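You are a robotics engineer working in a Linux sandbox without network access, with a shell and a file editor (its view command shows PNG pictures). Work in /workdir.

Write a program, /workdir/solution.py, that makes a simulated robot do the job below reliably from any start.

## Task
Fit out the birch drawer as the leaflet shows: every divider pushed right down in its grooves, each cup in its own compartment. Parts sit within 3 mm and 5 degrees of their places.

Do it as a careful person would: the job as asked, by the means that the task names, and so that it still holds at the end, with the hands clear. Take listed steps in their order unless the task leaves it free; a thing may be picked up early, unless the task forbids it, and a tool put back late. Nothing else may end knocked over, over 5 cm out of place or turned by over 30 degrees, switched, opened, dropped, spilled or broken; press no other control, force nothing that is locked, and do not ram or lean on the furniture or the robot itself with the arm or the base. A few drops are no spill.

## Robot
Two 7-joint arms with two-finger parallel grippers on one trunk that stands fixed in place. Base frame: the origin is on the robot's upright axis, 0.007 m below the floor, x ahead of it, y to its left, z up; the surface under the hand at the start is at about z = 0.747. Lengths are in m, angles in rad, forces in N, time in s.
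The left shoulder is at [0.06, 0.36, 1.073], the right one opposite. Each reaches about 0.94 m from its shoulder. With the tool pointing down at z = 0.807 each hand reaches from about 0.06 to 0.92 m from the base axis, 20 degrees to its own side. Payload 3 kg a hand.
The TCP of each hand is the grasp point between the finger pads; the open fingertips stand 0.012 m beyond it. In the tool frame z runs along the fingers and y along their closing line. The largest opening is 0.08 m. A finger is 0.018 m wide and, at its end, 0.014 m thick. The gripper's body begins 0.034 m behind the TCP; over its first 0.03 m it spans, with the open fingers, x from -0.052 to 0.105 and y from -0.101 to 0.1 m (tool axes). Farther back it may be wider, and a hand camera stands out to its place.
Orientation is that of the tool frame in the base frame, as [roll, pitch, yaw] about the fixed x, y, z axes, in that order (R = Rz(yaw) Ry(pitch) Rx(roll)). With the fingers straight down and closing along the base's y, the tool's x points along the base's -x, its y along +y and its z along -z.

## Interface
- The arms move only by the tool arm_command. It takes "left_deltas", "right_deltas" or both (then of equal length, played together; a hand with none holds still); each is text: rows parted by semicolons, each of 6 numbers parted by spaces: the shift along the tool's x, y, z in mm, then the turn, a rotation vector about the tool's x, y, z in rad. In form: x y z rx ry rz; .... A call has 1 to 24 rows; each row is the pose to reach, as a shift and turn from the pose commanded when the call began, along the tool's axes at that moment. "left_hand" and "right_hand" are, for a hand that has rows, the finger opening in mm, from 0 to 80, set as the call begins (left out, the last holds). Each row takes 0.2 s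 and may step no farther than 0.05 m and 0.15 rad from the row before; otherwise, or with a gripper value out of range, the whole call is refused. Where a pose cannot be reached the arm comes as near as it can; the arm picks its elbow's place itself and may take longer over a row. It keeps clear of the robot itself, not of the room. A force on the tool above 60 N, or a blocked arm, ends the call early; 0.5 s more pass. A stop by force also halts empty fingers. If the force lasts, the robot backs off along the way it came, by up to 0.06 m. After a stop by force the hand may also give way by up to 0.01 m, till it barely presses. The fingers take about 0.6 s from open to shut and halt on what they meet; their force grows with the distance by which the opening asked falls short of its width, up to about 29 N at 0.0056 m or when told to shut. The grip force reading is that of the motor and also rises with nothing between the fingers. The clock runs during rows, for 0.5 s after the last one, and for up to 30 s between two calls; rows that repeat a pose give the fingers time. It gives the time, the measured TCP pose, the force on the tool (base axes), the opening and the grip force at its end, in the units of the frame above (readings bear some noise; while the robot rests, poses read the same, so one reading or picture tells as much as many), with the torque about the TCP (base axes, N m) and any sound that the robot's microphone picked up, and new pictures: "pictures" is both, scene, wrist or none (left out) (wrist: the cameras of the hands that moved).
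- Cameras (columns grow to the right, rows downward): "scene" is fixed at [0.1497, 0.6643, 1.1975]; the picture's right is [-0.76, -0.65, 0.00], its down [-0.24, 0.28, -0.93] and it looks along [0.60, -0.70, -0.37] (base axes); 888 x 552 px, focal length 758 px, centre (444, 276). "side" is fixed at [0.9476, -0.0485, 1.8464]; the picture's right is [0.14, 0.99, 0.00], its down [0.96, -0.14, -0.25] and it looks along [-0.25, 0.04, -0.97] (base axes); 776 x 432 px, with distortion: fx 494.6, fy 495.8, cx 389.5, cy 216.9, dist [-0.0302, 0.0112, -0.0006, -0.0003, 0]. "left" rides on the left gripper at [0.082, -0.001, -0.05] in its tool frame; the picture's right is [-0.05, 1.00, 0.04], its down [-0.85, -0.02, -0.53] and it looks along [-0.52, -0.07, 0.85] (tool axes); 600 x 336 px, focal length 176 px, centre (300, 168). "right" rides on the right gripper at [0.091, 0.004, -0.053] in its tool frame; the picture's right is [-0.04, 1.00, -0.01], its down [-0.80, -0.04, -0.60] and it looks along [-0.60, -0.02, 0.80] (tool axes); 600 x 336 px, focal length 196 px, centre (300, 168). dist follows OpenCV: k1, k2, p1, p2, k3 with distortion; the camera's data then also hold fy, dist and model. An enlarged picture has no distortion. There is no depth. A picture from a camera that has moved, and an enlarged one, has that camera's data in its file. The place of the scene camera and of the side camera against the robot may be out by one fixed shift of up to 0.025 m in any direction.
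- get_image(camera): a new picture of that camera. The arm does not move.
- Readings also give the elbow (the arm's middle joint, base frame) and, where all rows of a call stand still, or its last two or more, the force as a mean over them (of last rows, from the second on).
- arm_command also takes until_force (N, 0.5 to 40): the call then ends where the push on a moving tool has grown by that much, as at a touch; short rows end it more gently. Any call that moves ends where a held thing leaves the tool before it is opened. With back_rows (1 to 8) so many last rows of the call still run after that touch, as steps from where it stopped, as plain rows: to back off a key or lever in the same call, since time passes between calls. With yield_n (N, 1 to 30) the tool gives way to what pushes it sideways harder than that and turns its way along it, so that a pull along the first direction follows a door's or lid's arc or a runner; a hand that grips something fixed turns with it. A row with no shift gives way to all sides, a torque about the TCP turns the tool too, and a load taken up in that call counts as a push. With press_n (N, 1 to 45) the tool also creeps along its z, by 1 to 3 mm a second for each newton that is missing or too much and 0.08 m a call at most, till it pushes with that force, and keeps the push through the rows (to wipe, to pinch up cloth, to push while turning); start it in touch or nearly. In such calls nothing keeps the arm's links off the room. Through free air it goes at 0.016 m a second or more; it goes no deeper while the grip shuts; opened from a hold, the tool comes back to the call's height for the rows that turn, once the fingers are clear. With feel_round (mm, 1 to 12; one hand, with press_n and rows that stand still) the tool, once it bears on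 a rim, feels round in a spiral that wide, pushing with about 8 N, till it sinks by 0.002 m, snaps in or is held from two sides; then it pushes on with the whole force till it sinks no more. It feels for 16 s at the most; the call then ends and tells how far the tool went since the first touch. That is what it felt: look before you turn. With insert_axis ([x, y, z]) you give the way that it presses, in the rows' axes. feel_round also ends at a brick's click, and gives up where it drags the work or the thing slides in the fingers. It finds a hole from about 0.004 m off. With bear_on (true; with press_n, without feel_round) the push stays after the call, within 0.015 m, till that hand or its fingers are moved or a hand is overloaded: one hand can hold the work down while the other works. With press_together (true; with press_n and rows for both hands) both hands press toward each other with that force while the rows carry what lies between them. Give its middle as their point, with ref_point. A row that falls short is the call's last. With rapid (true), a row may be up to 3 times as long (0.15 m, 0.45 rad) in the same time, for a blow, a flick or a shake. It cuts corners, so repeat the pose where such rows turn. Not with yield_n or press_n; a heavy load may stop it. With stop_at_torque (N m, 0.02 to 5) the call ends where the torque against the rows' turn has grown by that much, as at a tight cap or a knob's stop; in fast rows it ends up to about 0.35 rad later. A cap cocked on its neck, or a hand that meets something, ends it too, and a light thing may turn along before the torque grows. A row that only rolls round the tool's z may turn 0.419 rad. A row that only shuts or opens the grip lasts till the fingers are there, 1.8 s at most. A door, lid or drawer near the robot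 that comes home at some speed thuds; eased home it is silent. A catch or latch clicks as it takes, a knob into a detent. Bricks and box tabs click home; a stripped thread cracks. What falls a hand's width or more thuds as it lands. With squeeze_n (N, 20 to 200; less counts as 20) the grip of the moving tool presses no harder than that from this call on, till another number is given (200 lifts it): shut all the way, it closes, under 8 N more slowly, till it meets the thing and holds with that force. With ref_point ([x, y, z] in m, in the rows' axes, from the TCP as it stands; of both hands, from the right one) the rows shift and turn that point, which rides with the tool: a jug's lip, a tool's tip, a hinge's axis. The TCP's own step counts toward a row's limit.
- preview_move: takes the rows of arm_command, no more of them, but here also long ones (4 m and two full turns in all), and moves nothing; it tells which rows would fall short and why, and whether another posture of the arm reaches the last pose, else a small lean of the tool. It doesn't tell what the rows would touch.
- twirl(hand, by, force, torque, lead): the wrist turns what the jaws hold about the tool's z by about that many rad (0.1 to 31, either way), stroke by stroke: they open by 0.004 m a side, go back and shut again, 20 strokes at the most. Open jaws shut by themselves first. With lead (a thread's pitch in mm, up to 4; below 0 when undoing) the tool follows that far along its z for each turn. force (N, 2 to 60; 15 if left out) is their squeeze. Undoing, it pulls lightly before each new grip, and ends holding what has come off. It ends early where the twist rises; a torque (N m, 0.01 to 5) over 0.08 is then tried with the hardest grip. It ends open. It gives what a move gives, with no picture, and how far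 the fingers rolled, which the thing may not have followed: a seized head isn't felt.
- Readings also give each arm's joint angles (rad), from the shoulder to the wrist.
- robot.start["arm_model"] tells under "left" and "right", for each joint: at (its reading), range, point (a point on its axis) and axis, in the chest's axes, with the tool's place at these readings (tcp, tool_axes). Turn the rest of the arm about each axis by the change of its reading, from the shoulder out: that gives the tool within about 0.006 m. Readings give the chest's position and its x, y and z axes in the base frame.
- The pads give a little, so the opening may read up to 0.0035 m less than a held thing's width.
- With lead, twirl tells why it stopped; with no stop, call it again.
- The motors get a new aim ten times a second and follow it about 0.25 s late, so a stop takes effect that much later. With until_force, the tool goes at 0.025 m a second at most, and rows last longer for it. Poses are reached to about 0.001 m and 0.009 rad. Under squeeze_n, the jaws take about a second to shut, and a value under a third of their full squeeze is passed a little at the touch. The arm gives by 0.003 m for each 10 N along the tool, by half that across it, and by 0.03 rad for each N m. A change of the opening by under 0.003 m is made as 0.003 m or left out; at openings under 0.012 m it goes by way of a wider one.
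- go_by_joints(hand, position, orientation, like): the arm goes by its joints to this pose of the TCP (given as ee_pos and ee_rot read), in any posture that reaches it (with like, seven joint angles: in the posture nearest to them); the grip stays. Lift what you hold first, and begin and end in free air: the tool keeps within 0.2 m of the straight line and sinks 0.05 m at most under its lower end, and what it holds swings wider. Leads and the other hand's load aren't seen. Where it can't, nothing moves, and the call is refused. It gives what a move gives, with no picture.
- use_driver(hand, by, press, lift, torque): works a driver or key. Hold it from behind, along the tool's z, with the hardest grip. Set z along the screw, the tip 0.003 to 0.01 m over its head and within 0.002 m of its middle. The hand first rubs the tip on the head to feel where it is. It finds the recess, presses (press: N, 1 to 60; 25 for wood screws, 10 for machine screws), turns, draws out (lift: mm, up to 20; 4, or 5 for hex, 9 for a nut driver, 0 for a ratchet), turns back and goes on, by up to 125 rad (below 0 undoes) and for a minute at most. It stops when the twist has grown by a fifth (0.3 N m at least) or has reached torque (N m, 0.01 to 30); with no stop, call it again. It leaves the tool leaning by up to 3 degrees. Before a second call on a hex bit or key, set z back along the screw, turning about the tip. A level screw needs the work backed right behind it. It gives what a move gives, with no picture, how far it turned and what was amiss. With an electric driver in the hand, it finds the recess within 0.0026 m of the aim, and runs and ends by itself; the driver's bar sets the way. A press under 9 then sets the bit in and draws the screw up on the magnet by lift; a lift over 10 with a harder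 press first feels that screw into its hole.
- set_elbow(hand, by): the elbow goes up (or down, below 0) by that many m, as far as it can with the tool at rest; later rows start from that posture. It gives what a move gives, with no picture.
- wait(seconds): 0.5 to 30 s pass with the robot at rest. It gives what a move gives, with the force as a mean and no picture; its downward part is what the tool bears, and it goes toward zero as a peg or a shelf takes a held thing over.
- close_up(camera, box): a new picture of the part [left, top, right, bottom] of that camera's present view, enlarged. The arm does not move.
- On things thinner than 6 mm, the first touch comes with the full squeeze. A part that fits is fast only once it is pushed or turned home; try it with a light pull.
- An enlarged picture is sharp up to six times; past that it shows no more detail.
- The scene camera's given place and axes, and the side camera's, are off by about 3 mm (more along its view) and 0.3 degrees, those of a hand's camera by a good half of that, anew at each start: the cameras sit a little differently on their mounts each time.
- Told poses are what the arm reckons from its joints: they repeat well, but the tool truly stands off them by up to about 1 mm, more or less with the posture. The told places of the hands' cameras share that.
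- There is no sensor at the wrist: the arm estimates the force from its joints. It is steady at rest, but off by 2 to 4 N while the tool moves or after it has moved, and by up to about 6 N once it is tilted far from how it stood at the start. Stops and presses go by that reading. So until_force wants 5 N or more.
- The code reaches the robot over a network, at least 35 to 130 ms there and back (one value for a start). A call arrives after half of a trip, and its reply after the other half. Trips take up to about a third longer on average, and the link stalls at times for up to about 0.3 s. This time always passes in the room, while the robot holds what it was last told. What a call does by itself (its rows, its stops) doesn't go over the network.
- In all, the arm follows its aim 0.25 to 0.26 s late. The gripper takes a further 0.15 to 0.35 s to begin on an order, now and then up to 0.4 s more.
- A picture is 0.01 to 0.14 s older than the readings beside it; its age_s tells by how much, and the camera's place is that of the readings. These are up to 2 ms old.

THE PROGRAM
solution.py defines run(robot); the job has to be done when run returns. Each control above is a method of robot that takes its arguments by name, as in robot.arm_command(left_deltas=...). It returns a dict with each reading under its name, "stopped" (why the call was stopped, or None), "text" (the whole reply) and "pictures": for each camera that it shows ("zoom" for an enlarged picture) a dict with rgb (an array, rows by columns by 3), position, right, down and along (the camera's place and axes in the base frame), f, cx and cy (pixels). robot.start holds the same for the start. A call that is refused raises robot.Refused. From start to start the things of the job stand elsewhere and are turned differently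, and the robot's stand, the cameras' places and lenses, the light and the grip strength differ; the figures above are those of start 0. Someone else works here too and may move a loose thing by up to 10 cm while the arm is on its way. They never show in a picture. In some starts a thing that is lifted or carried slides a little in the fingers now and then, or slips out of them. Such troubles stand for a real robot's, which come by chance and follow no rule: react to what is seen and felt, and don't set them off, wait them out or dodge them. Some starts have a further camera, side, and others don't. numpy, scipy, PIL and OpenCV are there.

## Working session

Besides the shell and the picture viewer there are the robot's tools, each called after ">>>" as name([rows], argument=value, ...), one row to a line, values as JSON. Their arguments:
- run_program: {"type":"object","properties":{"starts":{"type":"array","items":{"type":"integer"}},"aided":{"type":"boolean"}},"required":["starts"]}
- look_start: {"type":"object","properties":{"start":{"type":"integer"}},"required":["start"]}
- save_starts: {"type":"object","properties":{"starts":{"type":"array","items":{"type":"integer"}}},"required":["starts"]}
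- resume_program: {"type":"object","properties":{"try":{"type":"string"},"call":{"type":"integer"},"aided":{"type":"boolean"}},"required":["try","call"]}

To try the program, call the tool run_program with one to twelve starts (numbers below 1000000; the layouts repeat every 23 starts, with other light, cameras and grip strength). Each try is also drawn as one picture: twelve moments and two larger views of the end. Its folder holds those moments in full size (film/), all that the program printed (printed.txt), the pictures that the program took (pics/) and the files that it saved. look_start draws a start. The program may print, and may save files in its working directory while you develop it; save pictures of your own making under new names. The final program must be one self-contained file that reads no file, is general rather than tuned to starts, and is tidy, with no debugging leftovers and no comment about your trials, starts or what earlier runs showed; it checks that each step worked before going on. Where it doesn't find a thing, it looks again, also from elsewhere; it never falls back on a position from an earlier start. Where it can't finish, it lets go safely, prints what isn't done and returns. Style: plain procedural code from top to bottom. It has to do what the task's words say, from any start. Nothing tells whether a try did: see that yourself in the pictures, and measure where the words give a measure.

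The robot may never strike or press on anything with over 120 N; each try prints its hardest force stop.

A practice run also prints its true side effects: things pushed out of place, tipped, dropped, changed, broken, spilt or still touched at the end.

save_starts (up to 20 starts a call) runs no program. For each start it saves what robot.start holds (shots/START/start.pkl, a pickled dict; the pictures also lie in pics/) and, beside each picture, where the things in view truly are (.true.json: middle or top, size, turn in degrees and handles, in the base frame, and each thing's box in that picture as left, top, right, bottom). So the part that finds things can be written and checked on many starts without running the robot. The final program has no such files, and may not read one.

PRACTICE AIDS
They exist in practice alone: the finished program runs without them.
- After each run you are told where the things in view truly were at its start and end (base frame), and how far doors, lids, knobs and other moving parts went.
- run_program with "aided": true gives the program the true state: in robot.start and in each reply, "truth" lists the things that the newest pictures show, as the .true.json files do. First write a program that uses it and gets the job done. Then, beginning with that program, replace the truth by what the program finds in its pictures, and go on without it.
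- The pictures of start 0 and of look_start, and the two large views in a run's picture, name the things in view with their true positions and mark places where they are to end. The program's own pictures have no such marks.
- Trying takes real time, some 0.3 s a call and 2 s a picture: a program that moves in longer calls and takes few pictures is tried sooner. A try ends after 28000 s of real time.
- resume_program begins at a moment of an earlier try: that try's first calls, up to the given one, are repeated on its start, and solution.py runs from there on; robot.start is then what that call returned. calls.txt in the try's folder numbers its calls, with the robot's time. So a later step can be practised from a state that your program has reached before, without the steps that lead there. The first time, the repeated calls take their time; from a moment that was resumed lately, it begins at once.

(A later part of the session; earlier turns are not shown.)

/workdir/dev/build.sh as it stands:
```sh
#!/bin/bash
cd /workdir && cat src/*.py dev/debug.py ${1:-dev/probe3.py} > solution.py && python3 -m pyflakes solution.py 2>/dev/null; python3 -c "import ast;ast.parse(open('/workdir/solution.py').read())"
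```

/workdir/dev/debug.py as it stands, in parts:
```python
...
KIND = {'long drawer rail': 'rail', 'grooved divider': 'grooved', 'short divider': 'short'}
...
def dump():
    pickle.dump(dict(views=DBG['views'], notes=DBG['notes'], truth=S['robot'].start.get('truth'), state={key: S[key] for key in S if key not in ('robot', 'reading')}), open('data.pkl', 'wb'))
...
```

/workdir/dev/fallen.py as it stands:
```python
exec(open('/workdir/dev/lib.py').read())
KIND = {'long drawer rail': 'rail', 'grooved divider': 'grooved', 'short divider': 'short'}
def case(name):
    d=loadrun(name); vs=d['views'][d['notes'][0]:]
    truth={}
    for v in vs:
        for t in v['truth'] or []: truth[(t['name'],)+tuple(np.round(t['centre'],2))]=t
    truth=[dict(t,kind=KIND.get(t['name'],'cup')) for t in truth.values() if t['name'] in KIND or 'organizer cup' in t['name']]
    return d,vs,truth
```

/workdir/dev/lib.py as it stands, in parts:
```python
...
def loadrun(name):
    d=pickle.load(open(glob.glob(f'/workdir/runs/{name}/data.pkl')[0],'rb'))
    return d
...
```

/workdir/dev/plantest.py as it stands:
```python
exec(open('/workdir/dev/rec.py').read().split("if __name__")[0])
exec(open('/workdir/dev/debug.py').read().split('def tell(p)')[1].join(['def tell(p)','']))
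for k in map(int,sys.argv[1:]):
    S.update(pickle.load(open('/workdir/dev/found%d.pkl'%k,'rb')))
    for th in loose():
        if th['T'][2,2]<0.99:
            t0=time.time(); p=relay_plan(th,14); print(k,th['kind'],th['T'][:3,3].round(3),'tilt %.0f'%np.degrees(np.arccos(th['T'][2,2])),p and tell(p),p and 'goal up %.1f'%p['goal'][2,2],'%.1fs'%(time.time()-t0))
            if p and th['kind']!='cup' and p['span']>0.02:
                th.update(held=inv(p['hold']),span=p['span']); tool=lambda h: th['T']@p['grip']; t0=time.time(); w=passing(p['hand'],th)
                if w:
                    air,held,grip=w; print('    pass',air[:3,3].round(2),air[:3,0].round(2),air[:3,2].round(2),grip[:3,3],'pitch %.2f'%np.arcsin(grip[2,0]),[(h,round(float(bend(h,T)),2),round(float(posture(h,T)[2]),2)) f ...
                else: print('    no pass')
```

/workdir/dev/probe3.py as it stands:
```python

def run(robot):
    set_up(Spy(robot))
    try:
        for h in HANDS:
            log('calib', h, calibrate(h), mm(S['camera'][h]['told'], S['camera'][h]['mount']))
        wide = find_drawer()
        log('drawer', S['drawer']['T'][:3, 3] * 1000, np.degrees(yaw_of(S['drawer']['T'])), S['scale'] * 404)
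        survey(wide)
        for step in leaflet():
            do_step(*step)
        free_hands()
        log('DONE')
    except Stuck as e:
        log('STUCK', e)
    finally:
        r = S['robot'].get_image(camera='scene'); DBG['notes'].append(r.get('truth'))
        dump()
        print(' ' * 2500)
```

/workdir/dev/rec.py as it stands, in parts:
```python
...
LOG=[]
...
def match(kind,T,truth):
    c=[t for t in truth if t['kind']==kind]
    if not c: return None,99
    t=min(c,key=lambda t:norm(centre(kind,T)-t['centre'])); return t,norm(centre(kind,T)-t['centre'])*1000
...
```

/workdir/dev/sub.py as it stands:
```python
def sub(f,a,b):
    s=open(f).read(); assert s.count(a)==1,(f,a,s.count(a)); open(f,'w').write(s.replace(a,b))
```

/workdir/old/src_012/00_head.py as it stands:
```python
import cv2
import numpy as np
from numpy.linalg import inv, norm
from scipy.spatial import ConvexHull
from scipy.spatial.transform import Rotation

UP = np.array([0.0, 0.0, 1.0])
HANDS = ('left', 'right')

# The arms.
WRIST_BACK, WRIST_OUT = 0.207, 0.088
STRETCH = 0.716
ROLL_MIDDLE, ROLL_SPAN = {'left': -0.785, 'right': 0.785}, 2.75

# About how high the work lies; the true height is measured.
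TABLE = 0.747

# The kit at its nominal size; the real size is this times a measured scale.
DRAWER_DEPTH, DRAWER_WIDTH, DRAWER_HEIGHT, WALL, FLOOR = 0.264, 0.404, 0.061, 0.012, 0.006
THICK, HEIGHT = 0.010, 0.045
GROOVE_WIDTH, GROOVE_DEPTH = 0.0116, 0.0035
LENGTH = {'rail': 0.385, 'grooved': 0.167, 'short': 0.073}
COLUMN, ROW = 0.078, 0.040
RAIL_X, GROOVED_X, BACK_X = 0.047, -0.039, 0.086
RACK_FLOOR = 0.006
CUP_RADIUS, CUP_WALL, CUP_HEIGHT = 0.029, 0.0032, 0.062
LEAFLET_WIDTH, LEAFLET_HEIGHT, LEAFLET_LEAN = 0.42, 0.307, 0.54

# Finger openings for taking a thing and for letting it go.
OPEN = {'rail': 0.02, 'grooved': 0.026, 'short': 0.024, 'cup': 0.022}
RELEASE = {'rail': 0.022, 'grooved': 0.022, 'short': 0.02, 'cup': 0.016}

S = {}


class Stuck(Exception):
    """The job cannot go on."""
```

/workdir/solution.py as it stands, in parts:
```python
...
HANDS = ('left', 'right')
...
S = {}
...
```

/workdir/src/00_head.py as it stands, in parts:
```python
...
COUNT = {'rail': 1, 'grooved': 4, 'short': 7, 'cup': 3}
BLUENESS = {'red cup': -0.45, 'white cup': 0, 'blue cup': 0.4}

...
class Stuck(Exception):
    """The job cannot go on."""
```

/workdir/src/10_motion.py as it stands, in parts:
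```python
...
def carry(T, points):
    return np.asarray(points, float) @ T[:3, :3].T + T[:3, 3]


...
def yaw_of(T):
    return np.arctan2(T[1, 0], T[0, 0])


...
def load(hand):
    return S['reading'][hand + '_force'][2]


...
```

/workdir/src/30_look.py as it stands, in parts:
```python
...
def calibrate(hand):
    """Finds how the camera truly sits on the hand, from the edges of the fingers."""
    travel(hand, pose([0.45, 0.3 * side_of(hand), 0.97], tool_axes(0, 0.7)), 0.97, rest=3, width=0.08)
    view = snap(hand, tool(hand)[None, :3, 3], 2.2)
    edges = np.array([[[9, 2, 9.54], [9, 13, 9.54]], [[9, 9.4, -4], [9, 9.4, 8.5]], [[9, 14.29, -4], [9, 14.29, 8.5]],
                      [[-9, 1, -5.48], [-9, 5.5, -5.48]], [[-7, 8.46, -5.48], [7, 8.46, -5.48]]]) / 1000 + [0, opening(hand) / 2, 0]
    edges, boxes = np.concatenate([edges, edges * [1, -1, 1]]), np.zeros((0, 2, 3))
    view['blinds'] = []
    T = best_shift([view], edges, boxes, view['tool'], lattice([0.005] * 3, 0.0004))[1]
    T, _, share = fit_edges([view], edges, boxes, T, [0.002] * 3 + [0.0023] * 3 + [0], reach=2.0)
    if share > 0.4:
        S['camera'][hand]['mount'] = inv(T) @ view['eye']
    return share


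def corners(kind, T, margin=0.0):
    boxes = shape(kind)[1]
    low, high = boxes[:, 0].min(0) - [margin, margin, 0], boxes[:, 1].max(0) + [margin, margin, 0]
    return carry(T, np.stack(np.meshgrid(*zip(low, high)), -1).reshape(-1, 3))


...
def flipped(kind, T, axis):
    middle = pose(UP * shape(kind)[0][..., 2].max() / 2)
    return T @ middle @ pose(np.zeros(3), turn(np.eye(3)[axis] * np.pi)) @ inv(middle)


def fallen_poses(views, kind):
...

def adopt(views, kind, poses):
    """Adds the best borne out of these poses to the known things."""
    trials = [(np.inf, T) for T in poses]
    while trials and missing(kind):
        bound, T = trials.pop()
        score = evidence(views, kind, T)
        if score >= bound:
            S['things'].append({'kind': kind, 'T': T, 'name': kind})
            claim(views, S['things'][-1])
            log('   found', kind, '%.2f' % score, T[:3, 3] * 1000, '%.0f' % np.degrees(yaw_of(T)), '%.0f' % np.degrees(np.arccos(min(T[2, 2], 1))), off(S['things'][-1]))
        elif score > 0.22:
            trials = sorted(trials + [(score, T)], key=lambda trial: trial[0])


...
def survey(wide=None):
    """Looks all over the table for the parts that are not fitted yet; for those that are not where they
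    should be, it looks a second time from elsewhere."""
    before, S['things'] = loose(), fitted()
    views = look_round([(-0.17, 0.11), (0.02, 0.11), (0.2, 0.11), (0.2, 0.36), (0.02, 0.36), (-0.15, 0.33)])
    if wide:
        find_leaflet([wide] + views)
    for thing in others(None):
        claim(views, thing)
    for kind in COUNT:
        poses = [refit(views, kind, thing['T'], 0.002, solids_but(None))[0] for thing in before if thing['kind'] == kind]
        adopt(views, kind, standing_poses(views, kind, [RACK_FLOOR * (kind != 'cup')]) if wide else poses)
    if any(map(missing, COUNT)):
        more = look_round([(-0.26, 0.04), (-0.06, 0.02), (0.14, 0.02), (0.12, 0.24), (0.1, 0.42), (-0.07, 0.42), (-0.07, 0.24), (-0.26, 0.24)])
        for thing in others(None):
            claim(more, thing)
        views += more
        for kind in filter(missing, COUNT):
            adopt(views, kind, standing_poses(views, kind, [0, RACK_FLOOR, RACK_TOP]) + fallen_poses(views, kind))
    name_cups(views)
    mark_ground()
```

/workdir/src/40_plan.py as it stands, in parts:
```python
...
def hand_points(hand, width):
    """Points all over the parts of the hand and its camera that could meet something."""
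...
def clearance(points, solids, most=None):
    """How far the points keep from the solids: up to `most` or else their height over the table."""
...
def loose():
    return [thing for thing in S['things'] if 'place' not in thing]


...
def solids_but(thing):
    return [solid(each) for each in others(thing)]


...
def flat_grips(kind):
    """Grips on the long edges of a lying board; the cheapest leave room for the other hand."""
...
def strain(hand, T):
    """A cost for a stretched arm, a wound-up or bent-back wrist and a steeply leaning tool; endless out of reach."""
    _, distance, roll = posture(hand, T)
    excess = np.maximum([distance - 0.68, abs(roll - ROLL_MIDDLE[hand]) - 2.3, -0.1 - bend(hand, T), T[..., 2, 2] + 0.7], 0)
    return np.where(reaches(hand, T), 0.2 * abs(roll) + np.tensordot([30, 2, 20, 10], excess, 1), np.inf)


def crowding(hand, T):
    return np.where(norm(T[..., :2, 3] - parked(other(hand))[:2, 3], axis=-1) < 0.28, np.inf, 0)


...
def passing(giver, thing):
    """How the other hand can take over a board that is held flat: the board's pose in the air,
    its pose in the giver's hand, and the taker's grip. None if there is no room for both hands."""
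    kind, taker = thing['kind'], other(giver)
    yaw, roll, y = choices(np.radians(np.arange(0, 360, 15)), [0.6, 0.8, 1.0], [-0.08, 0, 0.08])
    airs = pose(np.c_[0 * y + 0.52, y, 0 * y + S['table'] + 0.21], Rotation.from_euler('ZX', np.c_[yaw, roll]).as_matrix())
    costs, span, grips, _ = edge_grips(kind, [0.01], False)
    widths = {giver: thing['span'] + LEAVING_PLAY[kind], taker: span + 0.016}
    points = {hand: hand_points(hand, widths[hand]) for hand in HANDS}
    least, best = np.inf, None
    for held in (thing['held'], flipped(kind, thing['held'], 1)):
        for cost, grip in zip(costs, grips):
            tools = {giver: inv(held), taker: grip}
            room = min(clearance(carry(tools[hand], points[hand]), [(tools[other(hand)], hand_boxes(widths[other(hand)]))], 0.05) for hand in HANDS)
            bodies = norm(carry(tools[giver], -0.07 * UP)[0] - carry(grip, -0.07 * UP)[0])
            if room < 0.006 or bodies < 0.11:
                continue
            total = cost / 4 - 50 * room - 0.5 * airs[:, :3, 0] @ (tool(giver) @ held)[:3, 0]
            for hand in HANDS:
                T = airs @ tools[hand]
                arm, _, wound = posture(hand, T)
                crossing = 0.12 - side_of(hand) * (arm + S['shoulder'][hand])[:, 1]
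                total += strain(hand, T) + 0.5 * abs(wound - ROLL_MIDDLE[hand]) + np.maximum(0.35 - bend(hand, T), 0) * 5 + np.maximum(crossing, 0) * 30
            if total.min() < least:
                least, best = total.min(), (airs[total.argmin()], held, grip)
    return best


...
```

```bash
cd /workdir && cat > dev/t28.py <<'E'
exec(open('/workdir/dev/rec.py').read().split("if __name__")[0])
for k in map(int,sys.argv[1:]):
  S.update(pickle.load(open('/workdir/dev/found%d.pkl'%k,'rb')))
  for th in loose():
    if th['T'][2,2]<0.99:
        c=corners(th['kind'],th['T'])
        print(k,th['kind'],th['T'][:3,3].round(3),'z',(np.sort(c[:,2])-S['table']).round(4), 'yaw %.0f'%np.degrees(yaw_of(th['T'])))
        if th['kind']=='cup': continue
        costs,span,cl,ho=flat_grips(th['kind']); starts=th['T']@cl
        for hand in HANDS:
            cost=costs+strain(hand,starts)*1.5+crowding(hand,starts)
            for i in np.argsort(cost)[:3]:
                pts=carry(starts[i],hand_points(hand,span+0.012))
                print('   ',hand,'%.1f'%cost[i],'clear %.4f'%clearance(pts,solids_but(th),1),'tab %.4f'%(pts[:,2].min()-S['table']))
E
python3 dev/t28.py 74 70 71
```

```text
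74 rail [ 0.414 -0.001  0.748] z [-0.0007 -0.0003 -0.0002  0.0001  0.0087  0.009   0.0092  0.0095] yaw 92
    left inf clear 0.0583 tab -0.1013
    left inf clear 0.0591 tab -0.1029
    left inf clear 0.0605 tab -0.1035
    right inf clear 0.0583 tab -0.1013
    right inf clear 0.0591 tab -0.1029
    right inf clear 0.0605 tab -0.1035
70 short [ 0.614 -0.333  0.78 ] z [0.0111 0.0113 0.0192 0.0194 0.0629 0.0631 0.0711 0.0712] yaw 168
    left inf clear -0.0054 tab -0.0089
    left inf clear -0.0051 tab -0.0164
    left inf clear -0.0047 tab -0.0231
    right inf clear -0.0054 tab -0.0089
    right inf clear -0.0051 tab -0.0164
    right inf clear -0.0047 tab -0.0231
70 short [ 0.523 -0.325  0.76 ] z [0.003  0.0088 0.0131 0.0188 0.0299 0.0356 0.0399 0.0457] yaw 83
    left inf clear -0.0053 tab -0.0569
    left inf clear -0.0052 tab -0.0460
    left inf clear -0.0050 tab -0.0354
    right 0.3 clear 0.0046 tab 0.0248
    right 0.7 clear 0.0005 tab 0.0243
    right 0.7 clear 0.0063 tab 0.0253
70 cup [ 0.66  -0.243  0.776] z [-0.005  -0.0046  0.0351  0.0354  0.0403  0.0406  0.0803  0.0807] yaw -103
71 rail [0.648 0.001 0.784] z [0.0054 0.0059 0.0153 0.0158 0.0655 0.0659 0.0754 0.0758] yaw 89
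    left 0.3 clear 0.0138 tab 0.0333
    left 0.7 clear 0.0124 tab 0.0334
    left 0.7 clear 0.0168 tab 0.0350
    right 0.3 clear 0.0207 tab 0.0402
    right 0.7 clear 0.0236 tab 0.0419
    right 0.7 clear 0.0191 tab 0.0403
71 grooved [0.598 0.007 0.754] z [0.0053 0.0054 0.0057 0.0058 0.0153 0.0154 0.0157 0.0159] yaw 113
    left inf clear -0.0043 tab -0.0952
    left inf clear -0.0049 tab -0.0968
    left inf clear -0.0048 tab -0.0973
    right inf clear -0.0021 tab -0.0952
    right inf clear -0.0044 tab -0.0968
    right inf clear -0.0049 tab -0.0973
71 short [ 0.569 -0.153  0.754] z [0.0053 0.0063 0.0065 0.0075 0.0153 0.0163 0.0165 0.0175] yaw 33
    left inf clear -0.0031 tab -0.0938
    left inf clear -0.0026 tab -0.0955
    left inf clear -0.0024 tab -0.0962
    right inf clear -0.0031 tab -0.0938
    right inf clear -0.0026 tab -0.0955
    right inf clear -0.0024 tab -0.0962
71 cup [ 0.648 -0.274  0.772] z [-0.0105 -0.0096  0.0226  0.0235  0.035   0.0359  0.0681  0.069 ] yaw 80
```

```bash
cd /workdir && cat > dev/t29.py <<'E'
exec(open('/workdir/dev/rec.py').read().split("if __name__")[0])
for f in glob.glob('/workdir/dev/found*.pkl'):
  S.clear(); S.update(pickle.load(open(f,'rb')))
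  for th in loose():
    if th['T'][2,2]<0.99:
        T=th['T']; kind=th['kind']
        T = T if T[2, 2] > 0 else flipped(kind, T, 0)
        T = T if T[2, 1] > 0 else flipped(kind, T, 2)
        if kind!='cup': th['T']=T
  pickle.dump(dict(S),open(f,'wb'))
E
python3 dev/t29.py; python3 dev/plantest.py 69 70 71 72 74 75 76 77 78 79 80 97
```

```text
69 short [ 0.555 -0.209  0.761] tilt 89 right cost 5.2 span 42 [11.0885 11.5557 20.7909] pitch -0.40 roll 0.00 goal up 0.0 0.9s
    no pass
69 short [ 0.591 -0.261  0.753] tilt 14 None None 11.2s
69 cup [ 0.67  -0.03   0.778] tilt 89 left cost 4.8 span 54 [-1.8905 -1.8905 43.7248] pitch 1.10 roll 0.00 goal up 1.0 0.3s
70 short [ 0.605 -0.38   0.78 ] tilt 90 right cost 0.1 span 49 [-23.731   11.4354  24.2704] pitch 0.70 roll 0.00 goal up 0.0 2.5s
    pass [0.52 0.08 0.95] [-0.87  0.5   0.  ] [0.36 0.62 0.7 ] [0.0237 0.     0.0385] pitch -0.30 [('right', 0.28, -0.67), ('left', 0.32, -0.17)] 0.2s
70 short [ 0.523 -0.325  0.76 ] tilt 83 right cost 0.3 span 49 [23.731  11.4354 24.2704] pitch 0.70 roll 0.00 goal up 0.1 2.5s
    pass [0.52 0.08 0.95] [-0.87  0.5   0.  ] [0.36 0.62 0.7 ] [0.0237 0.     0.0385] pitch -0.30 [('right', 0.28, -0.67), ('left', 0.32, -0.17)] 0.2s
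70 cup [ 0.66  -0.243  0.776] tilt 90 None None 1.9s
71 rail [0.648 0.001 0.784] tilt 89 left cost 0.3 span 45 [-22.0788   8.4821  22.5806] pitch -0.00 roll 0.00 goal up 0.0 0.2s
    pass [0.52 0.   0.95] [ 0.87 -0.5   0.  ] [-0.36 -0.62  0.7 ] [0.1806 0.     0.0352] pitch 0.40 [('left', 0.55, -0.0), ('right', 0.35, -0.5)] 0.8s
71 grooved [ 0.556 -0.011  0.754] tilt 90 None None 0.5s
71 short [ 0.569 -0.153  0.754] tilt 89 None None 0.7s
71 cup [ 0.648 -0.274  0.772] tilt 89 None None 1.4s
72 rail [0.291 0.244 0.745] tilt 72 left cost 7.7 span 43 [-94.6965  11.9402  21.7416] pitch 0.80 roll 0.00 goal up 0.3 1.0s
    pass [0.52 0.08 0.95] [0.71 0.71 0.  ] [ 0.51 -0.51  0.7 ] [-0.056   0.      0.0335] pitch -0.00 [('left', 0.39, 0.58), ('right', 0.66, 0.17)] 0.9s
72 short [ 0.471 -0.143  0.741] tilt 90 None None 0.8s
72 short [0.477 0.165 0.741] tilt 89 left cost 1.4 span 43 [21.2584 11.698  21.7416] pitch 0.50 roll 0.00 goal up 0.0 0.6s
    pass [0.52 0.   0.95] [0.5  0.87 0.  ] [ 0.73 -0.42  0.54] [-0.0213  0.      0.0335] pitch -0.60 [('left', 0.01, 1.26), ('right', 0.32, 0.41)] 0.2s
74 rail [ 0.372 -0.002  0.748] tilt 90 right cost 6.3 span 42 [-91.8296   8.8148  21.0833] pitch 0.00 roll 0.00 goal up 0.0 2.3s
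    pass [0.52 0.   0.95] [0.26 0.97 0.  ] [ 0.69 -0.19  0.7 ] [0.0543 0.     0.0322] pitch -0.30 [('right', 0.03, 0.47), ('left', 0.89, -1.05)] 0.8s
75 short [ 0.576 -0.105  0.754] tilt 88 None None 0.8s
75 cup [ 0.687 -0.067  0.785] tilt 43 right cost 1.4 span 58 [ 0.3723  1.3893 51.9178] pitch -0.50 roll 0.00 goal up 1.0 0.1s
76 grooved [0.683 0.134 0.789] tilt 87 left cost 0.5 span 43 [-55.7398   9.5409  21.6232] pitch -0.10 roll 0.00 goal up 0.0 0.7s
    pass [0.52 0.08 0.96] [1. 0. 0.] [ 0.   -0.72  0.7 ] [0.0557 0.     0.0332] pitch 0.20 [('left', 0.28, -2.82), ('right', 0.38, -0.37)] 0.2s
76 short [ 0.588 -0.289  0.761] tilt 87 None None 0.6s
77 short [ 0.448 -0.145  0.768] tilt 71 right cost 8.4 span 11 [23.4493  0.     37.9644] pitch 0.60 roll 0.30 goal up 1.0 0.9s
77 cup [ 0.577 -0.305  0.774] tilt 89 right cost 3.0 span 62 [ 2.0905  2.0905 39.2929] pitch -1.40 roll 0.00 goal up 0.0 0.6s
78 rail [ 0.818 -0.003  0.749] tilt 68 None None 0.9s
80 short [0.652 0.146 0.759] tilt 90 None None 0.6s
97 cup [ 0.48  -0.376  0.769] tilt 89 right cost 9.1 span 54 [-1.3981 -2.4215 41.1233] pitch 1.20 roll 0.00 goal up 1.0 0.2s
```

```bash
cd /workdir && python3 - <<'E'
exec(open('dev/sub.py').read())
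sub('src/40_plan.py',"total = cost / 4 - 50 * room - 0.5","total = cost / 2 - 50 * min(room, 0.025) - 0.5")
E
dev/build.sh
```

```text
(no output)
```

>>> run_program(starts=[115,116,117,118,119,120], aided=true)

```text
start 115: the program crashed; ended at 3 s after 3 calls; force stops 0; side effects: none; picture: runs/034_start115/film.png
truly, at the start (base frame, m): birch drawer middle [0.682, 0.014, 0.775], turned -88.0 degrees; long drawer rail middle [0.849, 0.003, 0.773], turned 94.0 degrees; grooved divider middle [0.729, 0.385, 0.773], turned -169.0 degrees; grooved divider middle [0.737, 0.344, 0.773], turned -169.0 degrees; grooved divider middle [0.745, 0.303, 0.773], turned -169.0 degrees; grooved divider middle [0.753, 0.262, 0.773], turned -169.0 degrees; short divider middle [0.554, -0.254, 0.773], turned -101.0 degrees; short divider middle [0.592, -0.261, 0.773], turned -101.0 degrees; short divider middle [0.63, -0.269, 0.773], turned -101.0 degrees; short divider middle [0.668, -0.276, 0.773], turned -101.0 degrees; short divider middle [0.707, -0.284, 0.773], turned -101.0 degrees; short divider middle [0.745, -0.291, 0.773], turned -101.0 degrees; short divider middle [0.783, -0.298, 0.773], turned -101.0 degrees; white organizer cup middle [0.654, -0.386, 0.776], turned -106.0 degrees; blue organizer cup middle [0.944, -0.441, 0.776], turned -52.0 degrees; red organizer cup middle [0.798, -0.437, 0.776], turned -105.0 degrees
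truly, at the end (base frame, m): birch drawer middle [0.682, 0.014, 0.775], turned -88.0 degrees; long drawer rail middle [0.849, 0.003, 0.773], turned 94.0 degrees; grooved divider middle [0.729, 0.385, 0.773], turned -169.0 degrees; grooved divider middle [0.737, 0.344, 0.773], turned -169.0 degrees; grooved divider middle [0.745, 0.303, 0.773], turned -169.0 degrees; grooved divider middle [0.753, 0.262, 0.773], turned -169.0 degrees; short divider middle [0.554, -0.254, 0.773], turned -101.0 degrees; short divider middle [0.592, -0.261, 0.773], turned -101.0 degrees; short divider middle [0.63, -0.269, 0.773], turned -101.0 degrees; short divider middle [0.668, -0.276, 0.773], turned -101.0 degrees; short divider middle [0.707, -0.284, 0.773], turned -101.0 degrees; short divider middle [0.745, -0.291, 0.773], turned -101.0 degrees; short divider middle [0.783, -0.298, 0.773], turned -101.0 degrees; white organizer cup middle [0.654, -0.386, 0.776], turned -106.0 degrees; blue organizer cup middle [0.944, -0.441, 0.776], turned -52.0 degrees; red organizer cup middle [0.798, -0.437, 0.776], turned -105.0 degrees
                                                                                                                                                                                                                                                                                                                                                                                                                                                                                                                                                                                                                                                                                                                                                                                                                                                                                 
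Traceback (most recent call last):
  File "solution.py", line 1636, in run
    log('calib', h, calibrate(h), mm(S['camera'][h]['told'], S['camera'][h]['mount']))
                    ~~~~~~~~~^^^
  File "solution.py", line 631, in calibrate
    T = best_shift([view], edges, boxes, view['tool'], lattice([0.005] * 3, 0.0004))[1]
        ~~~~~~~~~~^^^^^^^^^^^^^^^^^^^^^^^^^^^^^^^^^^^^^^^^^^^^^^^^^^^^^^^^^^^^^^^^^^
  File "solution.py", line 505, in best_shift
    points, directions = visible_marks(view, edges, T, list(solids) + [(T, boxes)], spacing=8.0)
                         ~~~~~~~~~~~~~^^^^^^^^^^^^^^^^^^^^^^^^^^^^^^^^^^^^^^^^^^^^^^^^^^^^^^^^^^
  File "solution.py", line 440, in visible_marks
    keep[keep] = ~hidden(view, carry(T, points[keep]), solids)
                  ~~~~~~^^^^^^^^^^^^^^^^^^^^^^^^^^^^^^^^^^^^^^
  File "solution.py", line 363, in hidden
    return free_sight(view, points, solids) < 1
           ~~~~~~~~~~^^^^^^^^^^^^^^^^^^^^^^
  File "solution.py", line 353, in free_sight
    for group in (np.array([[boxes[:, 0].min(0), boxes[:, 1].max(0)]]), boxes):
                             ~~~~~~~~~~~~~~~^^^
ValueError: zero-size array to reduction operation minimum which has no identity

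start 116: the program crashed; ended at 3 s after 3 calls; force stops 0; side effects: none; picture: runs/034_start116/film.png
truly, at the start (base frame, m): birch drawer middle [0.692, -0.081, 0.772], turned -101.0 degrees; long drawer rail middle [0.9, -0.135, 0.77], turned 90.0 degrees; grooved divider middle [0.757, 0.333, 0.77], turned 165.0 degrees; grooved divider middle [0.745, 0.286, 0.77], turned 165.0 degrees; grooved divider middle [0.732, 0.239, 0.77], turned 165.0 degrees; grooved divider middle [0.719, 0.193, 0.77], turned 165.0 degrees; short divider middle [0.538, -0.353, 0.77], turned -100.0 degrees; short divider middle [0.585, -0.344, 0.77], turned -101.0 degrees; short divider middle [0.63, -0.353, 0.77], turned -101.0 degrees; short divider middle [0.674, -0.362, 0.77], turned -101.0 degrees; short divider middle [0.718, -0.371, 0.77], turned -101.0 degrees; short divider middle [0.759, -0.392, 0.77], turned -101.0 degrees; short divider middle [0.807, -0.388, 0.77], turned -101.0 degrees; white organizer cup middle [0.885, -0.509, 0.773], turned -124.0 degrees; blue organizer cup middle [0.756, -0.498, 0.773], turned -47.0 degrees; red organizer cup middle [0.639, -0.481, 0.773], turned -141.0 degrees
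truly, at the end (base frame, m): birch drawer middle [0.692, -0.081, 0.772], turned -101.0 degrees; long drawer rail middle [0.9, -0.135, 0.77], turned 90.0 degrees; grooved divider middle [0.757, 0.333, 0.77], turned 165.0 degrees; grooved divider middle [0.745, 0.286, 0.77], turned 165.0 degrees; grooved divider middle [0.732, 0.239, 0.77], turned 165.0 degrees; grooved divider middle [0.719, 0.193, 0.77], turned 165.0 degrees; short divider middle [0.538, -0.353, 0.77], turned -100.0 degrees; short divider middle [0.585, -0.344, 0.77], turned -101.0 degrees; short divider middle [0.63, -0.353, 0.77], turned -101.0 degrees; short divider middle [0.674, -0.362, 0.77], turned -101.0 degrees; short divider middle [0.718, -0.371, 0.77], turned -101.0 degrees; short divider middle [0.759, -0.392, 0.77], turned -101.0 degrees; short divider middle [0.807, -0.388, 0.77], turned -101.0 degrees; white organizer cup middle [0.885, -0.509, 0.773], turned -124.0 degrees; blue organizer cup middle [0.756, -0.498, 0.773], turned -47.0 degrees; red organizer cup middle [0.639, -0.481, 0.773], turned -141.0 degrees
                                                                                                                                                                                                                                                                                                                                                                                                                                                                                                                                                                                                                                                                                                                                                                                                                                                                                 
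Traceback (most recent call last):
  File "solution.py", line 1636, in run
    log('calib', h, calibrate(h), mm(S['camera'][h]['told'], S['camera'][h]['mount']))
                    ~~~~~~~~~^^^
  File "solution.py", line 631, in calibrate
    T = best_shift([view], edges, boxes, view['tool'], lattice([0.005] * 3, 0.0004))[1]
        ~~~~~~~~~~^^^^^^^^^^^^^^^^^^^^^^^^^^^^^^^^^^^^^^^^^^^^^^^^^^^^^^^^^^^^^^^^^^
  File "solution.py", line 505, in best_shift
    points, directions = visible_marks(view, edges, T, list(solids) + [(T, boxes)], spacing=8.0)
                         ~~~~~~~~~~~~~^^^^^^^^^^^^^^^^^^^^^^^^^^^^^^^^^^^^^^^^^^^^^^^^^^^^^^^^^^
  File "solution.py", line 440, in visible_marks
    keep[keep] = ~hidden(view, carry(T, points[keep]), solids)
                  ~~~~~~^^^^^^^^^^^^^^^^^^^^^^^^^^^^^^^^^^^^^^
  File "solution.py", line 363, in hidden
    return free_sight(view, points, solids) < 1
           ~~~~~~~~~~^^^^^^^^^^^^^^^^^^^^^^
  File "solution.py", line 353, in free_sight
    for group in (np.array([[boxes[:, 0].min(0), boxes[:, 1].max(0)]]), boxes):
                             ~~~~~~~~~~~~~~~^^^
ValueError: zero-size array to reduction operation minimum which has no identity

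start 117: the program crashed; ended at 3 s after 3 calls; force stops 0; side effects: none; picture: runs/034_start117/film.png
truly, at the start (base frame, m): birch drawer middle [0.63, -0.035, 0.775], turned -91.0 degrees; long drawer rail middle [0.873, 0.005, 0.773], turned 88.0 degrees; grooved divider middle [0.705, 0.359, 0.773], turned 155.0 degrees; grooved divider middle [0.686, 0.318, 0.773], turned 155.0 degrees; grooved divider middle [0.668, 0.277, 0.773], turned -25.0 degrees; grooved divider middle [0.649, 0.236, 0.773], turned -25.0 degrees; short divider middle [0.551, -0.33, 0.773], turned -94.0 degrees; short divider middle [0.593, -0.333, 0.773], turned -94.0 degrees; short divider middle [0.634, -0.34, 0.773], turned -94.0 degrees; short divider middle [0.677, -0.338, 0.773], turned -94.0 degrees; short divider middle [0.719, -0.341, 0.773], turned -94.0 degrees; short divider middle [0.761, -0.337, 0.773], turned -94.0 degrees; short divider middle [0.803, -0.346, 0.773], turned -94.0 degrees; white organizer cup middle [0.648, -0.429, 0.775], turned -104.0 degrees; blue organizer cup middle [0.731, -0.498, 0.775], turned 107.0 degrees; red organizer cup middle [0.862, -0.449, 0.775], turned -101.0 degrees
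truly, at the end (base frame, m): birch drawer middle [0.63, -0.035, 0.775], turned -91.0 degrees; long drawer rail middle [0.873, 0.005, 0.773], turned 88.0 degrees; grooved divider middle [0.705, 0.359, 0.773], turned 155.0 degrees; grooved divider middle [0.686, 0.318, 0.773], turned 155.0 degrees; grooved divider middle [0.668, 0.277, 0.773], turned -25.0 degrees; grooved divider middle [0.649, 0.236, 0.773], turned -25.0 degrees; short divider middle [0.551, -0.33, 0.773], turned -94.0 degrees; short divider middle [0.593, -0.333, 0.773], turned -94.0 degrees; short divider middle [0.634, -0.34, 0.773], turned -94.0 degrees; short divider middle [0.677, -0.338, 0.773], turned -94.0 degrees; short divider middle [0.719, -0.341, 0.773], turned -94.0 degrees; short divider middle [0.761, -0.337, 0.773], turned -94.0 degrees; short divider middle [0.803, -0.346, 0.773], turned -94.0 degrees; white organizer cup middle [0.648, -0.429, 0.775], turned -104.0 degrees; blue organizer cup middle [0.731, -0.498, 0.775], turned 107.0 degrees; red organizer cup middle [0.862, -0.449, 0.775], turned -101.0 degrees
                                                                                                                                                                                                                                                                                                                                                                                                                                                                                                                                                                                                                                                                                                                                                                                                                                                                                 
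Traceback (most recent call last):
  File "solution.py", line 1636, in run
    log('calib', h, calibrate(h), mm(S['camera'][h]['told'], S['camera'][h]['mount']))
                    ~~~~~~~~~^^^
  File "solution.py", line 631, in calibrate
    T = best_shift([view], edges, boxes, view['tool'], lattice([0.005] * 3, 0.0004))[1]
        ~~~~~~~~~~^^^^^^^^^^^^^^^^^^^^^^^^^^^^^^^^^^^^^^^^^^^^^^^^^^^^^^^^^^^^^^^^^^
  File "solution.py", line 505, in best_shift
    points, directions = visible_marks(view, edges, T, list(solids) + [(T, boxes)], spacing=8.0)
                         ~~~~~~~~~~~~~^^^^^^^^^^^^^^^^^^^^^^^^^^^^^^^^^^^^^^^^^^^^^^^^^^^^^^^^^^
  File "solution.py", line 440, in visible_marks
    keep[keep] = ~hidden(view, carry(T, points[keep]), solids)
                  ~~~~~~^^^^^^^^^^^^^^^^^^^^^^^^^^^^^^^^^^^^^^
  File "solution.py", line 363, in hidden
    return free_sight(view, points, solids) < 1
           ~~~~~~~~~~^^^^^^^^^^^^^^^^^^^^^^
  File "solution.py", line 353, in free_sight
    for group in (np.array([[boxes[:, 0].min(0), boxes[:, 1].max(0)]]), boxes):
                             ~~~~~~~~~~~~~~~^^^
ValueError: zero-size array to reduction operation minimum which has no identity

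start 118: the program crashed; ended at 3 s after 3 calls; force stops 0; side effects: none; picture: runs/034_start118/film.png
truly, at the start (base frame, m): birch drawer middle [0.667, -0.055, 0.765], turned 89.0 degrees; long drawer rail middle [0.86, 0.047, 0.763], turned 93.0 degrees; grooved divider middle [0.653, 0.315, 0.763], turned 178.0 degrees; grooved divider middle [0.652, 0.272, 0.763], turned 178.0 degrees; grooved divider middle [0.65, 0.228, 0.763], turned 178.0 degrees; grooved divider middle [0.649, 0.185, 0.763], turned 178.0 degrees; short divider middle [0.531, -0.316, 0.763], turned -92.0 degrees; short divider middle [0.573, -0.31, 0.763], turned -92.0 degrees; short divider middle [0.614, -0.303, 0.763], turned -92.0 degrees; short divider middle [0.654, -0.313, 0.763], turned -92.0 degrees; short divider middle [0.694, -0.315, 0.763], turned -92.0 degrees; short divider middle [0.735, -0.322, 0.763], turned -91.0 degrees; short divider middle [0.775, -0.318, 0.763], turned -92.0 degrees; white organizer cup middle [0.765, -0.447, 0.766], turned -123.0 degrees; blue organizer cup middle [0.891, -0.329, 0.766], turned 24.0 degrees; red organizer cup middle [0.604, -0.437, 0.766], turned -91.0 degrees
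truly, at the end (base frame, m): birch drawer middle [0.667, -0.055, 0.765], turned 89.0 degrees; long drawer rail middle [0.86, 0.047, 0.763], turned 93.0 degrees; grooved divider middle [0.653, 0.315, 0.763], turned 178.0 degrees; grooved divider middle [0.652, 0.272, 0.763], turned 178.0 degrees; grooved divider middle [0.65, 0.228, 0.763], turned 178.0 degrees; grooved divider middle [0.649, 0.185, 0.763], turned 178.0 degrees; short divider middle [0.531, -0.316, 0.763], turned -92.0 degrees; short divider middle [0.573, -0.31, 0.763], turned -92.0 degrees; short divider middle [0.614, -0.303, 0.763], turned -92.0 degrees; short divider middle [0.654, -0.313, 0.763], turned -92.0 degrees; short divider middle [0.694, -0.315, 0.763], turned -92.0 degrees; short divider middle [0.735, -0.322, 0.763], turned -91.0 degrees; short divider middle [0.775, -0.318, 0.763], turned -92.0 degrees; white organizer cup middle [0.765, -0.447, 0.766], turned -123.0 degrees; blue organizer cup middle [0.891, -0.329, 0.766], turned 24.0 degrees; red organizer cup middle [0.604, -0.437, 0.766], turned -91.0 degrees
                                                                                                                                                                                                                                                                                                                                                                                                                                                                                                                                                                                                                                                                                                                                                                                                                                                                                 
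Traceback (most recent call last):
  File "solution.py", line 1636, in run
    log('calib', h, calibrate(h), mm(S['camera'][h]['told'], S['camera'][h]['mount']))
                    ~~~~~~~~~^^^
  File "solution.py", line 631, in calibrate
    T = best_shift([view], edges, boxes, view['tool'], lattice([0.005] * 3, 0.0004))[1]
        ~~~~~~~~~~^^^^^^^^^^^^^^^^^^^^^^^^^^^^^^^^^^^^^^^^^^^^^^^^^^^^^^^^^^^^^^^^^^
  File "solution.py", line 505, in best_shift
    points, directions = visible_marks(view, edges, T, list(solids) + [(T, boxes)], spacing=8.0)
                         ~~~~~~~~~~~~~^^^^^^^^^^^^^^^^^^^^^^^^^^^^^^^^^^^^^^^^^^^^^^^^^^^^^^^^^^
  File "solution.py", line 440, in visible_marks
    keep[keep] = ~hidden(view, carry(T, points[keep]), solids)
                  ~~~~~~^^^^^^^^^^^^^^^^^^^^^^^^^^^^^^^^^^^^^^
  File "solution.py", line 363, in hidden
    return free_sight(view, points, solids) < 1
           ~~~~~~~~~~^^^^^^^^^^^^^^^^^^^^^^
  File "solution.py", line 353, in free_sight
    for group in (np.array([[boxes[:, 0].min(0), boxes[:, 1].max(0)]]), boxes):
                             ~~~~~~~~~~~~~~~^^^
ValueError: zero-size array to reduction operation minimum which has no identity

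start 119: the program crashed; ended at 3 s after 3 calls; force stops 0; side effects: none; picture: runs/034_start119/film.png
truly, at the start (base frame, m): birch drawer middle [0.668, -0.221, 0.768], turned -94.0 degrees; long drawer rail middle [0.856, -0.26, 0.766], turned 81.0 degrees; grooved divider middle [0.848, 0.181, 0.766], turned 154.0 degrees; grooved divider middle [0.829, 0.14, 0.766], turned 154.0 degrees; grooved divider middle [0.816, 0.097, 0.766], turned 155.0 degrees; grooved divider middle [0.79, 0.059, 0.766], turned 154.0 degrees; short divider middle [0.536, -0.476, 0.766], turned -104.0 degrees; short divider middle [0.578, -0.479, 0.766], turned -102.0 degrees; short divider middle [0.617, -0.496, 0.766], turned -104.0 degrees; short divider middle [0.658, -0.507, 0.766], turned -104.0 degrees; short divider middle [0.699, -0.517, 0.766], turned -104.0 degrees; short divider middle [0.739, -0.528, 0.766], turned -104.0 degrees; short divider middle [0.779, -0.541, 0.766], turned -106.0 degrees; white organizer cup middle [0.842, -0.599, 0.769], turned -78.0 degrees; blue organizer cup middle [0.646, -0.656, 0.769], turned -162.0 degrees; red organizer cup middle [0.516, -0.569, 0.769], turned -23.0 degrees
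truly, at the end (base frame, m): birch drawer middle [0.668, -0.221, 0.768], turned -94.0 degrees; long drawer rail middle [0.856, -0.26, 0.766], turned 81.0 degrees; grooved divider middle [0.848, 0.181, 0.766], turned 154.0 degrees; grooved divider middle [0.829, 0.14, 0.766], turned 154.0 degrees; grooved divider middle [0.816, 0.097, 0.766], turned 155.0 degrees; grooved divider middle [0.79, 0.059, 0.766], turned 154.0 degrees; short divider middle [0.536, -0.476, 0.766], turned -104.0 degrees; short divider middle [0.578, -0.479, 0.766], turned -102.0 degrees; short divider middle [0.617, -0.496, 0.766], turned -104.0 degrees; short divider middle [0.658, -0.507, 0.766], turned -104.0 degrees; short divider middle [0.699, -0.517, 0.766], turned -104.0 degrees; short divider middle [0.739, -0.528, 0.766], turned -104.0 degrees; short divider middle [0.779, -0.541, 0.766], turned -106.0 degrees; white organizer cup middle [0.842, -0.599, 0.769], turned -78.0 degrees; blue organizer cup middle [0.646, -0.656, 0.769], turned -162.0 degrees; red organizer cup middle [0.516, -0.569, 0.769], turned -23.0 degrees
                                                                                                                                                                                                                                                                                                                                                                                                                                                                                                                                                                                                                                                                                                                                                                                                                                                                                 
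Traceback (most recent call last):
  File "solution.py", line 1636, in run
    log('calib', h, calibrate(h), mm(S['camera'][h]['told'], S['camera'][h]['mount']))
                    ~~~~~~~~~^^^
  File "solution.py", line 631, in calibrate
    T = best_shift([view], edges, boxes, view['tool'], lattice([0.005] * 3, 0.0004))[1]
        ~~~~~~~~~~^^^^^^^^^^^^^^^^^^^^^^^^^^^^^^^^^^^^^^^^^^^^^^^^^^^^^^^^^^^^^^^^^^
  File "solution.py", line 505, in best_shift
    points, directions = visible_marks(view, edges, T, list(solids) + [(T, boxes)], spacing=8.0)
                         ~~~~~~~~~~~~~^^^^^^^^^^^^^^^^^^^^^^^^^^^^^^^^^^^^^^^^^^^^^^^^^^^^^^^^^^
  File "solution.py", line 440, in visible_marks
    keep[keep] = ~hidden(view, carry(T, points[keep]), solids)
                  ~~~~~~^^^^^^^^^^^^^^^^^^^^^^^^^^^^^^^^^^^^^^
  File "solution.py", line 363, in hidden
    return free_sight(view, points, solids) < 1
           ~~~~~~~~~~^^^^^^^^^^^^^^^^^^^^^^
  File "solution.py", line 353, in free_sight
    for group in (np.array([[boxes[:, 0].min(0), boxes[:, 1].max(0)]]), boxes):
                             ~~~~~~~~~~~~~~~^^^
ValueError: zero-size array to reduction operation minimum which has no identity

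start 120: the program crashed; ended at 3 s after 3 calls; force stops 0; side effects: none; picture: runs/034_start120/film.png
truly, at the start (base frame, m): birch drawer middle [0.7, -0.107, 0.773], turned -95.0 degrees; long drawer rail middle [0.871, -0.131, 0.771], turned 88.0 degrees; grooved divider middle [0.792, 0.325, 0.771], turned 156.0 degrees; grooved divider middle [0.782, 0.284, 0.771], turned 156.0 degrees; grooved divider middle [0.764, 0.245, 0.771], turned 156.0 degrees; grooved divider middle [0.747, 0.207, 0.771], turned 156.0 degrees; short divider middle [0.578, -0.351, 0.771], turned -95.0 degrees; short divider middle [0.617, -0.355, 0.771], turned -95.0 degrees; short divider middle [0.657, -0.369, 0.771], turned -95.0 degrees; short divider middle [0.696, -0.362, 0.771], turned -95.0 degrees; short divider middle [0.735, -0.366, 0.771], turned -95.0 degrees; short divider middle [0.774, -0.369, 0.771], turned -95.0 degrees; short divider middle [0.813, -0.373, 0.771], turned -95.0 degrees; white organizer cup middle [0.568, -0.466, 0.773], turned -83.0 degrees; blue organizer cup middle [0.85, -0.571, 0.773], turned -155.0 degrees; red organizer cup middle [0.741, -0.49, 0.773], turned -115.0 degrees
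truly, at the end (base frame, m): birch drawer middle [0.7, -0.107, 0.773], turned -95.0 degrees; long drawer rail middle [0.871, -0.131, 0.771], turned 88.0 degrees; grooved divider middle [0.792, 0.325, 0.771], turned 156.0 degrees; grooved divider middle [0.782, 0.284, 0.771], turned 156.0 degrees; grooved divider middle [0.764, 0.245, 0.771], turned 156.0 degrees; grooved divider middle [0.747, 0.207, 0.771], turned 156.0 degrees; short divider middle [0.578, -0.351, 0.771], turned -95.0 degrees; short divider middle [0.617, -0.355, 0.771], turned -95.0 degrees; short divider middle [0.657, -0.369, 0.771], turned -95.0 degrees; short divider middle [0.696, -0.362, 0.771], turned -95.0 degrees; short divider middle [0.735, -0.366, 0.771], turned -95.0 degrees; short divider middle [0.774, -0.369, 0.771], turned -95.0 degrees; short divider middle [0.813, -0.373, 0.771], turned -95.0 degrees; white organizer cup middle [0.568, -0.466, 0.773], turned -83.0 degrees; blue organizer cup middle [0.85, -0.571, 0.773], turned -155.0 degrees; red organizer cup middle [0.741, -0.49, 0.773], turned -115.0 degrees
                                                                                                                                                                                                                                                                                                                                                                                                                                                                                                                                                                                                                                                                                                                                                                                                                                                                                 
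Traceback (most recent call last):
  File "solution.py", line 1636, in run
    log('calib', h, calibrate(h), mm(S['camera'][h]['told'], S['camera'][h]['mount']))
                    ~~~~~~~~~^^^
  File "solution.py", line 631, in calibrate
    T = best_shift([view], edges, boxes, view['tool'], lattice([0.005] * 3, 0.0004))[1]
        ~~~~~~~~~~^^^^^^^^^^^^^^^^^^^^^^^^^^^^^^^^^^^^^^^^^^^^^^^^^^^^^^^^^^^^^^^^^^
  File "solution.py", line 505, in best_shift
    points, directions = visible_marks(view, edges, T, list(solids) + [(T, boxes)], spacing=8.0)
                         ~~~~~~~~~~~~~^^^^^^^^^^^^^^^^^^^^^^^^^^^^^^^^^^^^^^^^^^^^^^^^^^^^^^^^^^
  File "solution.py", line 440, in visible_marks
    keep[keep] = ~hidden(view, carry(T, points[keep]), solids)
                  ~~~~~~^^^^^^^^^^^^^^^^^^^^^^^^^^^^^^^^^^^^^^
  File "solution.py", line 363, in hidden
    return free_sight(view, points, solids) < 1
           ~~~~~~~~~~^^^^^^^^^^^^^^^^^^^^^^
  File "solution.py", line 353, in free_sight
    for group in (np.array([[boxes[:, 0].min(0), boxes[:, 1].max(0)]]), boxes):
                             ~~~~~~~~~~~~~~~^^^
ValueError: zero-size array to reduction operation minimum which has no identity
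```

```bash
cd /workdir && python3 - <<'E'
exec(open('dev/sub.py').read())
sub('src/30_look.py',"np.zeros((0, 2, 3))","np.zeros((1, 2, 3))")
E
cat > dev/first.py <<'E'
exec(open('/workdir/dev/rec.py').read().split("if __name__")[0])
for name in sys.argv[1:]:
    d=loadrun(name); vs=[v for v in d['views'] if v['by']=='look_down'][:13]; wide=V([v for v in d['views'] if v['by']=='find_drawer'][-2])
    views=[V(v) for v in vs]; S['things']=[]; S.setdefault('failed',[]); LOG.clear(); t0=time.time()
    truth=[dict(t,kind=KIND.get(t['name'],'cup')) for t in d['truth'] if t['name'] in KIND or 'organizer cup' in t['name']]
    n=[0]
    def look_down(t):
        n[0]+=1
        if n[0]>1: raise Stuck('second')
        return views
    try: survey(wide)
    except Stuck: print('SECOND LOOK')
    sc=[a[2] for a in LOG if a[0]=='   found']
    print(name,' '.join('%s%s%s'%(t['kind'][0],s[1:],'' if match(t['kind'],t['T'],truth)[1]<3.5 else '(!%.0f)'%match(t['kind'],t['T'],truth)[1]) for t,s in zip(S['things'],sc)),[a[1].round(2).tolist() for a in LOG if a[0]=='   colours'],
      all(match('cup',t['T'],truth)[0]['name'].split()[0]==t['name'].split()[0] for t in S['things'] if t['kind']=='cup'),[a[0] for a in LOG if a[0].startswith('leaf')],'%.0fs'%(time.time()-t0),flush=True)
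E
export OMP_NUM_THREADS=1; (python3 dev/first.py 019_start100 019_start102 019_start103 019_start73 019_start75 019_start92 > /tmp/a.txt 2>&1 &  python3 dev/first.py 019_start93 019_start94 019_start95 019_start96 019_start97 019_start99 > /tmp/b.txt 2>&1; wait); cat /tmp/a.txt /tmp/b.txt
```

```text
019_start100 r.42 g.39 g.41 g.41 g.35 s.47 s.46 s.44 s.44 s.43 s.41 s.40 c.51 c.47 c.46 [[-0.4, 0.3, 0.0]] True ['leaflet 0.99'] 33s
019_start102 r.38 g.36 g.35 g.34 g.34 s.43 s.43 s.42 s.37 s.36 s.34 s.34 c.58 c.56 c.45 [[-0.0, 0.26, -0.36]] True ['leaflet 0.87'] 30s
019_start103 r.31 g.45 g.42 g.36 g.39 s.46 s.45 s.45 s.42 s.42 s.41 s.41 c.57 c.53 c.47 [[-0.42, -0.05, 0.25]] True ['leaflet 0.70'] 32s
019_start73 r.34 g.27 g.27 g.26 g.25 s.40 s.36 s.36 s.34 s.34 s.34 s.32 c.54 c.48 c.46 [[-0.58, -0.1, 0.22]] True ['leaflet 1.00'] 33s
019_start75 r.42 g.37 g.37 g.38 g.35 s.49 s.48 s.49 s.47 s.47 s.46 s.43 c.55 c.46 c.43 [[-0.05, 0.21, -0.32]] True ['leaflet 0.98'] 32s
019_start92 r.34 g.39 g.35 g.34 g.32 s.41 s.41 s.38 s.38 s.38 s.38 s.37 c.51 c.47 c.36 [[-0.37, -0.06, 0.16]] True ['leaflet 0.91'] 34s
019_start93 r.39 g.41 g.41 g.36 g.36 s.45 s.44 s.43 s.40 s.40 s.38 s.36 c.54 c.53 c.48 [[-0.27, 0.34, 0.05]] True ['leaflet 0.84'] 34s
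019_start94 r.44 g.38 g.36 g.35 g.37 s.46 s.45 s.44 s.43 s.42 s.39 s.39 c.51 c.46 c.42 [[0.24, -0.0, -0.27]] True ['leaflet 0.98'] 33s
019_start95 r.33 g.37 g.34 g.35 g.32 s.43 s.41 s.38 s.37 s.37 s.37 s.33 c.58 c.48 c.39 [[-0.03, -0.32, 0.2]] True ['leaflet 0.93'] 32s
019_start96 r.46 g.39 g.37 g.39 g.35 s.43 s.43 s.42 s.41 s.41 s.41 s.34 c.54 c.53 c.46 [[-0.06, -0.35, 0.21]] True ['leaflet 1.00'] 33s
019_start97 r.37 g.35 g.35 g.32 g.30 s.47 s.43 s.43 s.42 s.41 s.38 s.36 c.48 c.46 c.43 [[-0.3, -0.02, 0.21]] True ['leaflet 0.92'] 34s
019_start99 r.36 g.44 g.41 g.41 g.37 s.46 s.43 s.43 s.42 s.41 s.39 s.39 c.54 c.51 c.42 [[-0.01, 0.28, -0.3]] True ['leaflet 0.93'] 34s
```

```bash
cd /workdir && python3 - <<'E'
exec(open('dev/sub.py').read())
sub('src/00_head.py',"{'red cup': -0.45, 'white cup': 0, 'blue cup': 0.4}","{'red cup': -0.36, 'white cup': -0.03, 'blue cup': 0.24}")
sub('src/30_look.py',"def adopt(views, kind, poses):","def adopt(views, kind, poses, least):")
sub('src/30_look.py',"elif score > 0.22:","elif score > least:")
sub('src/30_look.py',"if wide else poses)","if wide else poses, 0.22)")
sub('src/30_look.py',"+ fallen_poses(views, kind))","+ fallen_poses(views, kind), 0.16)")
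E
dev/build.sh
```

```text
(no output)
```

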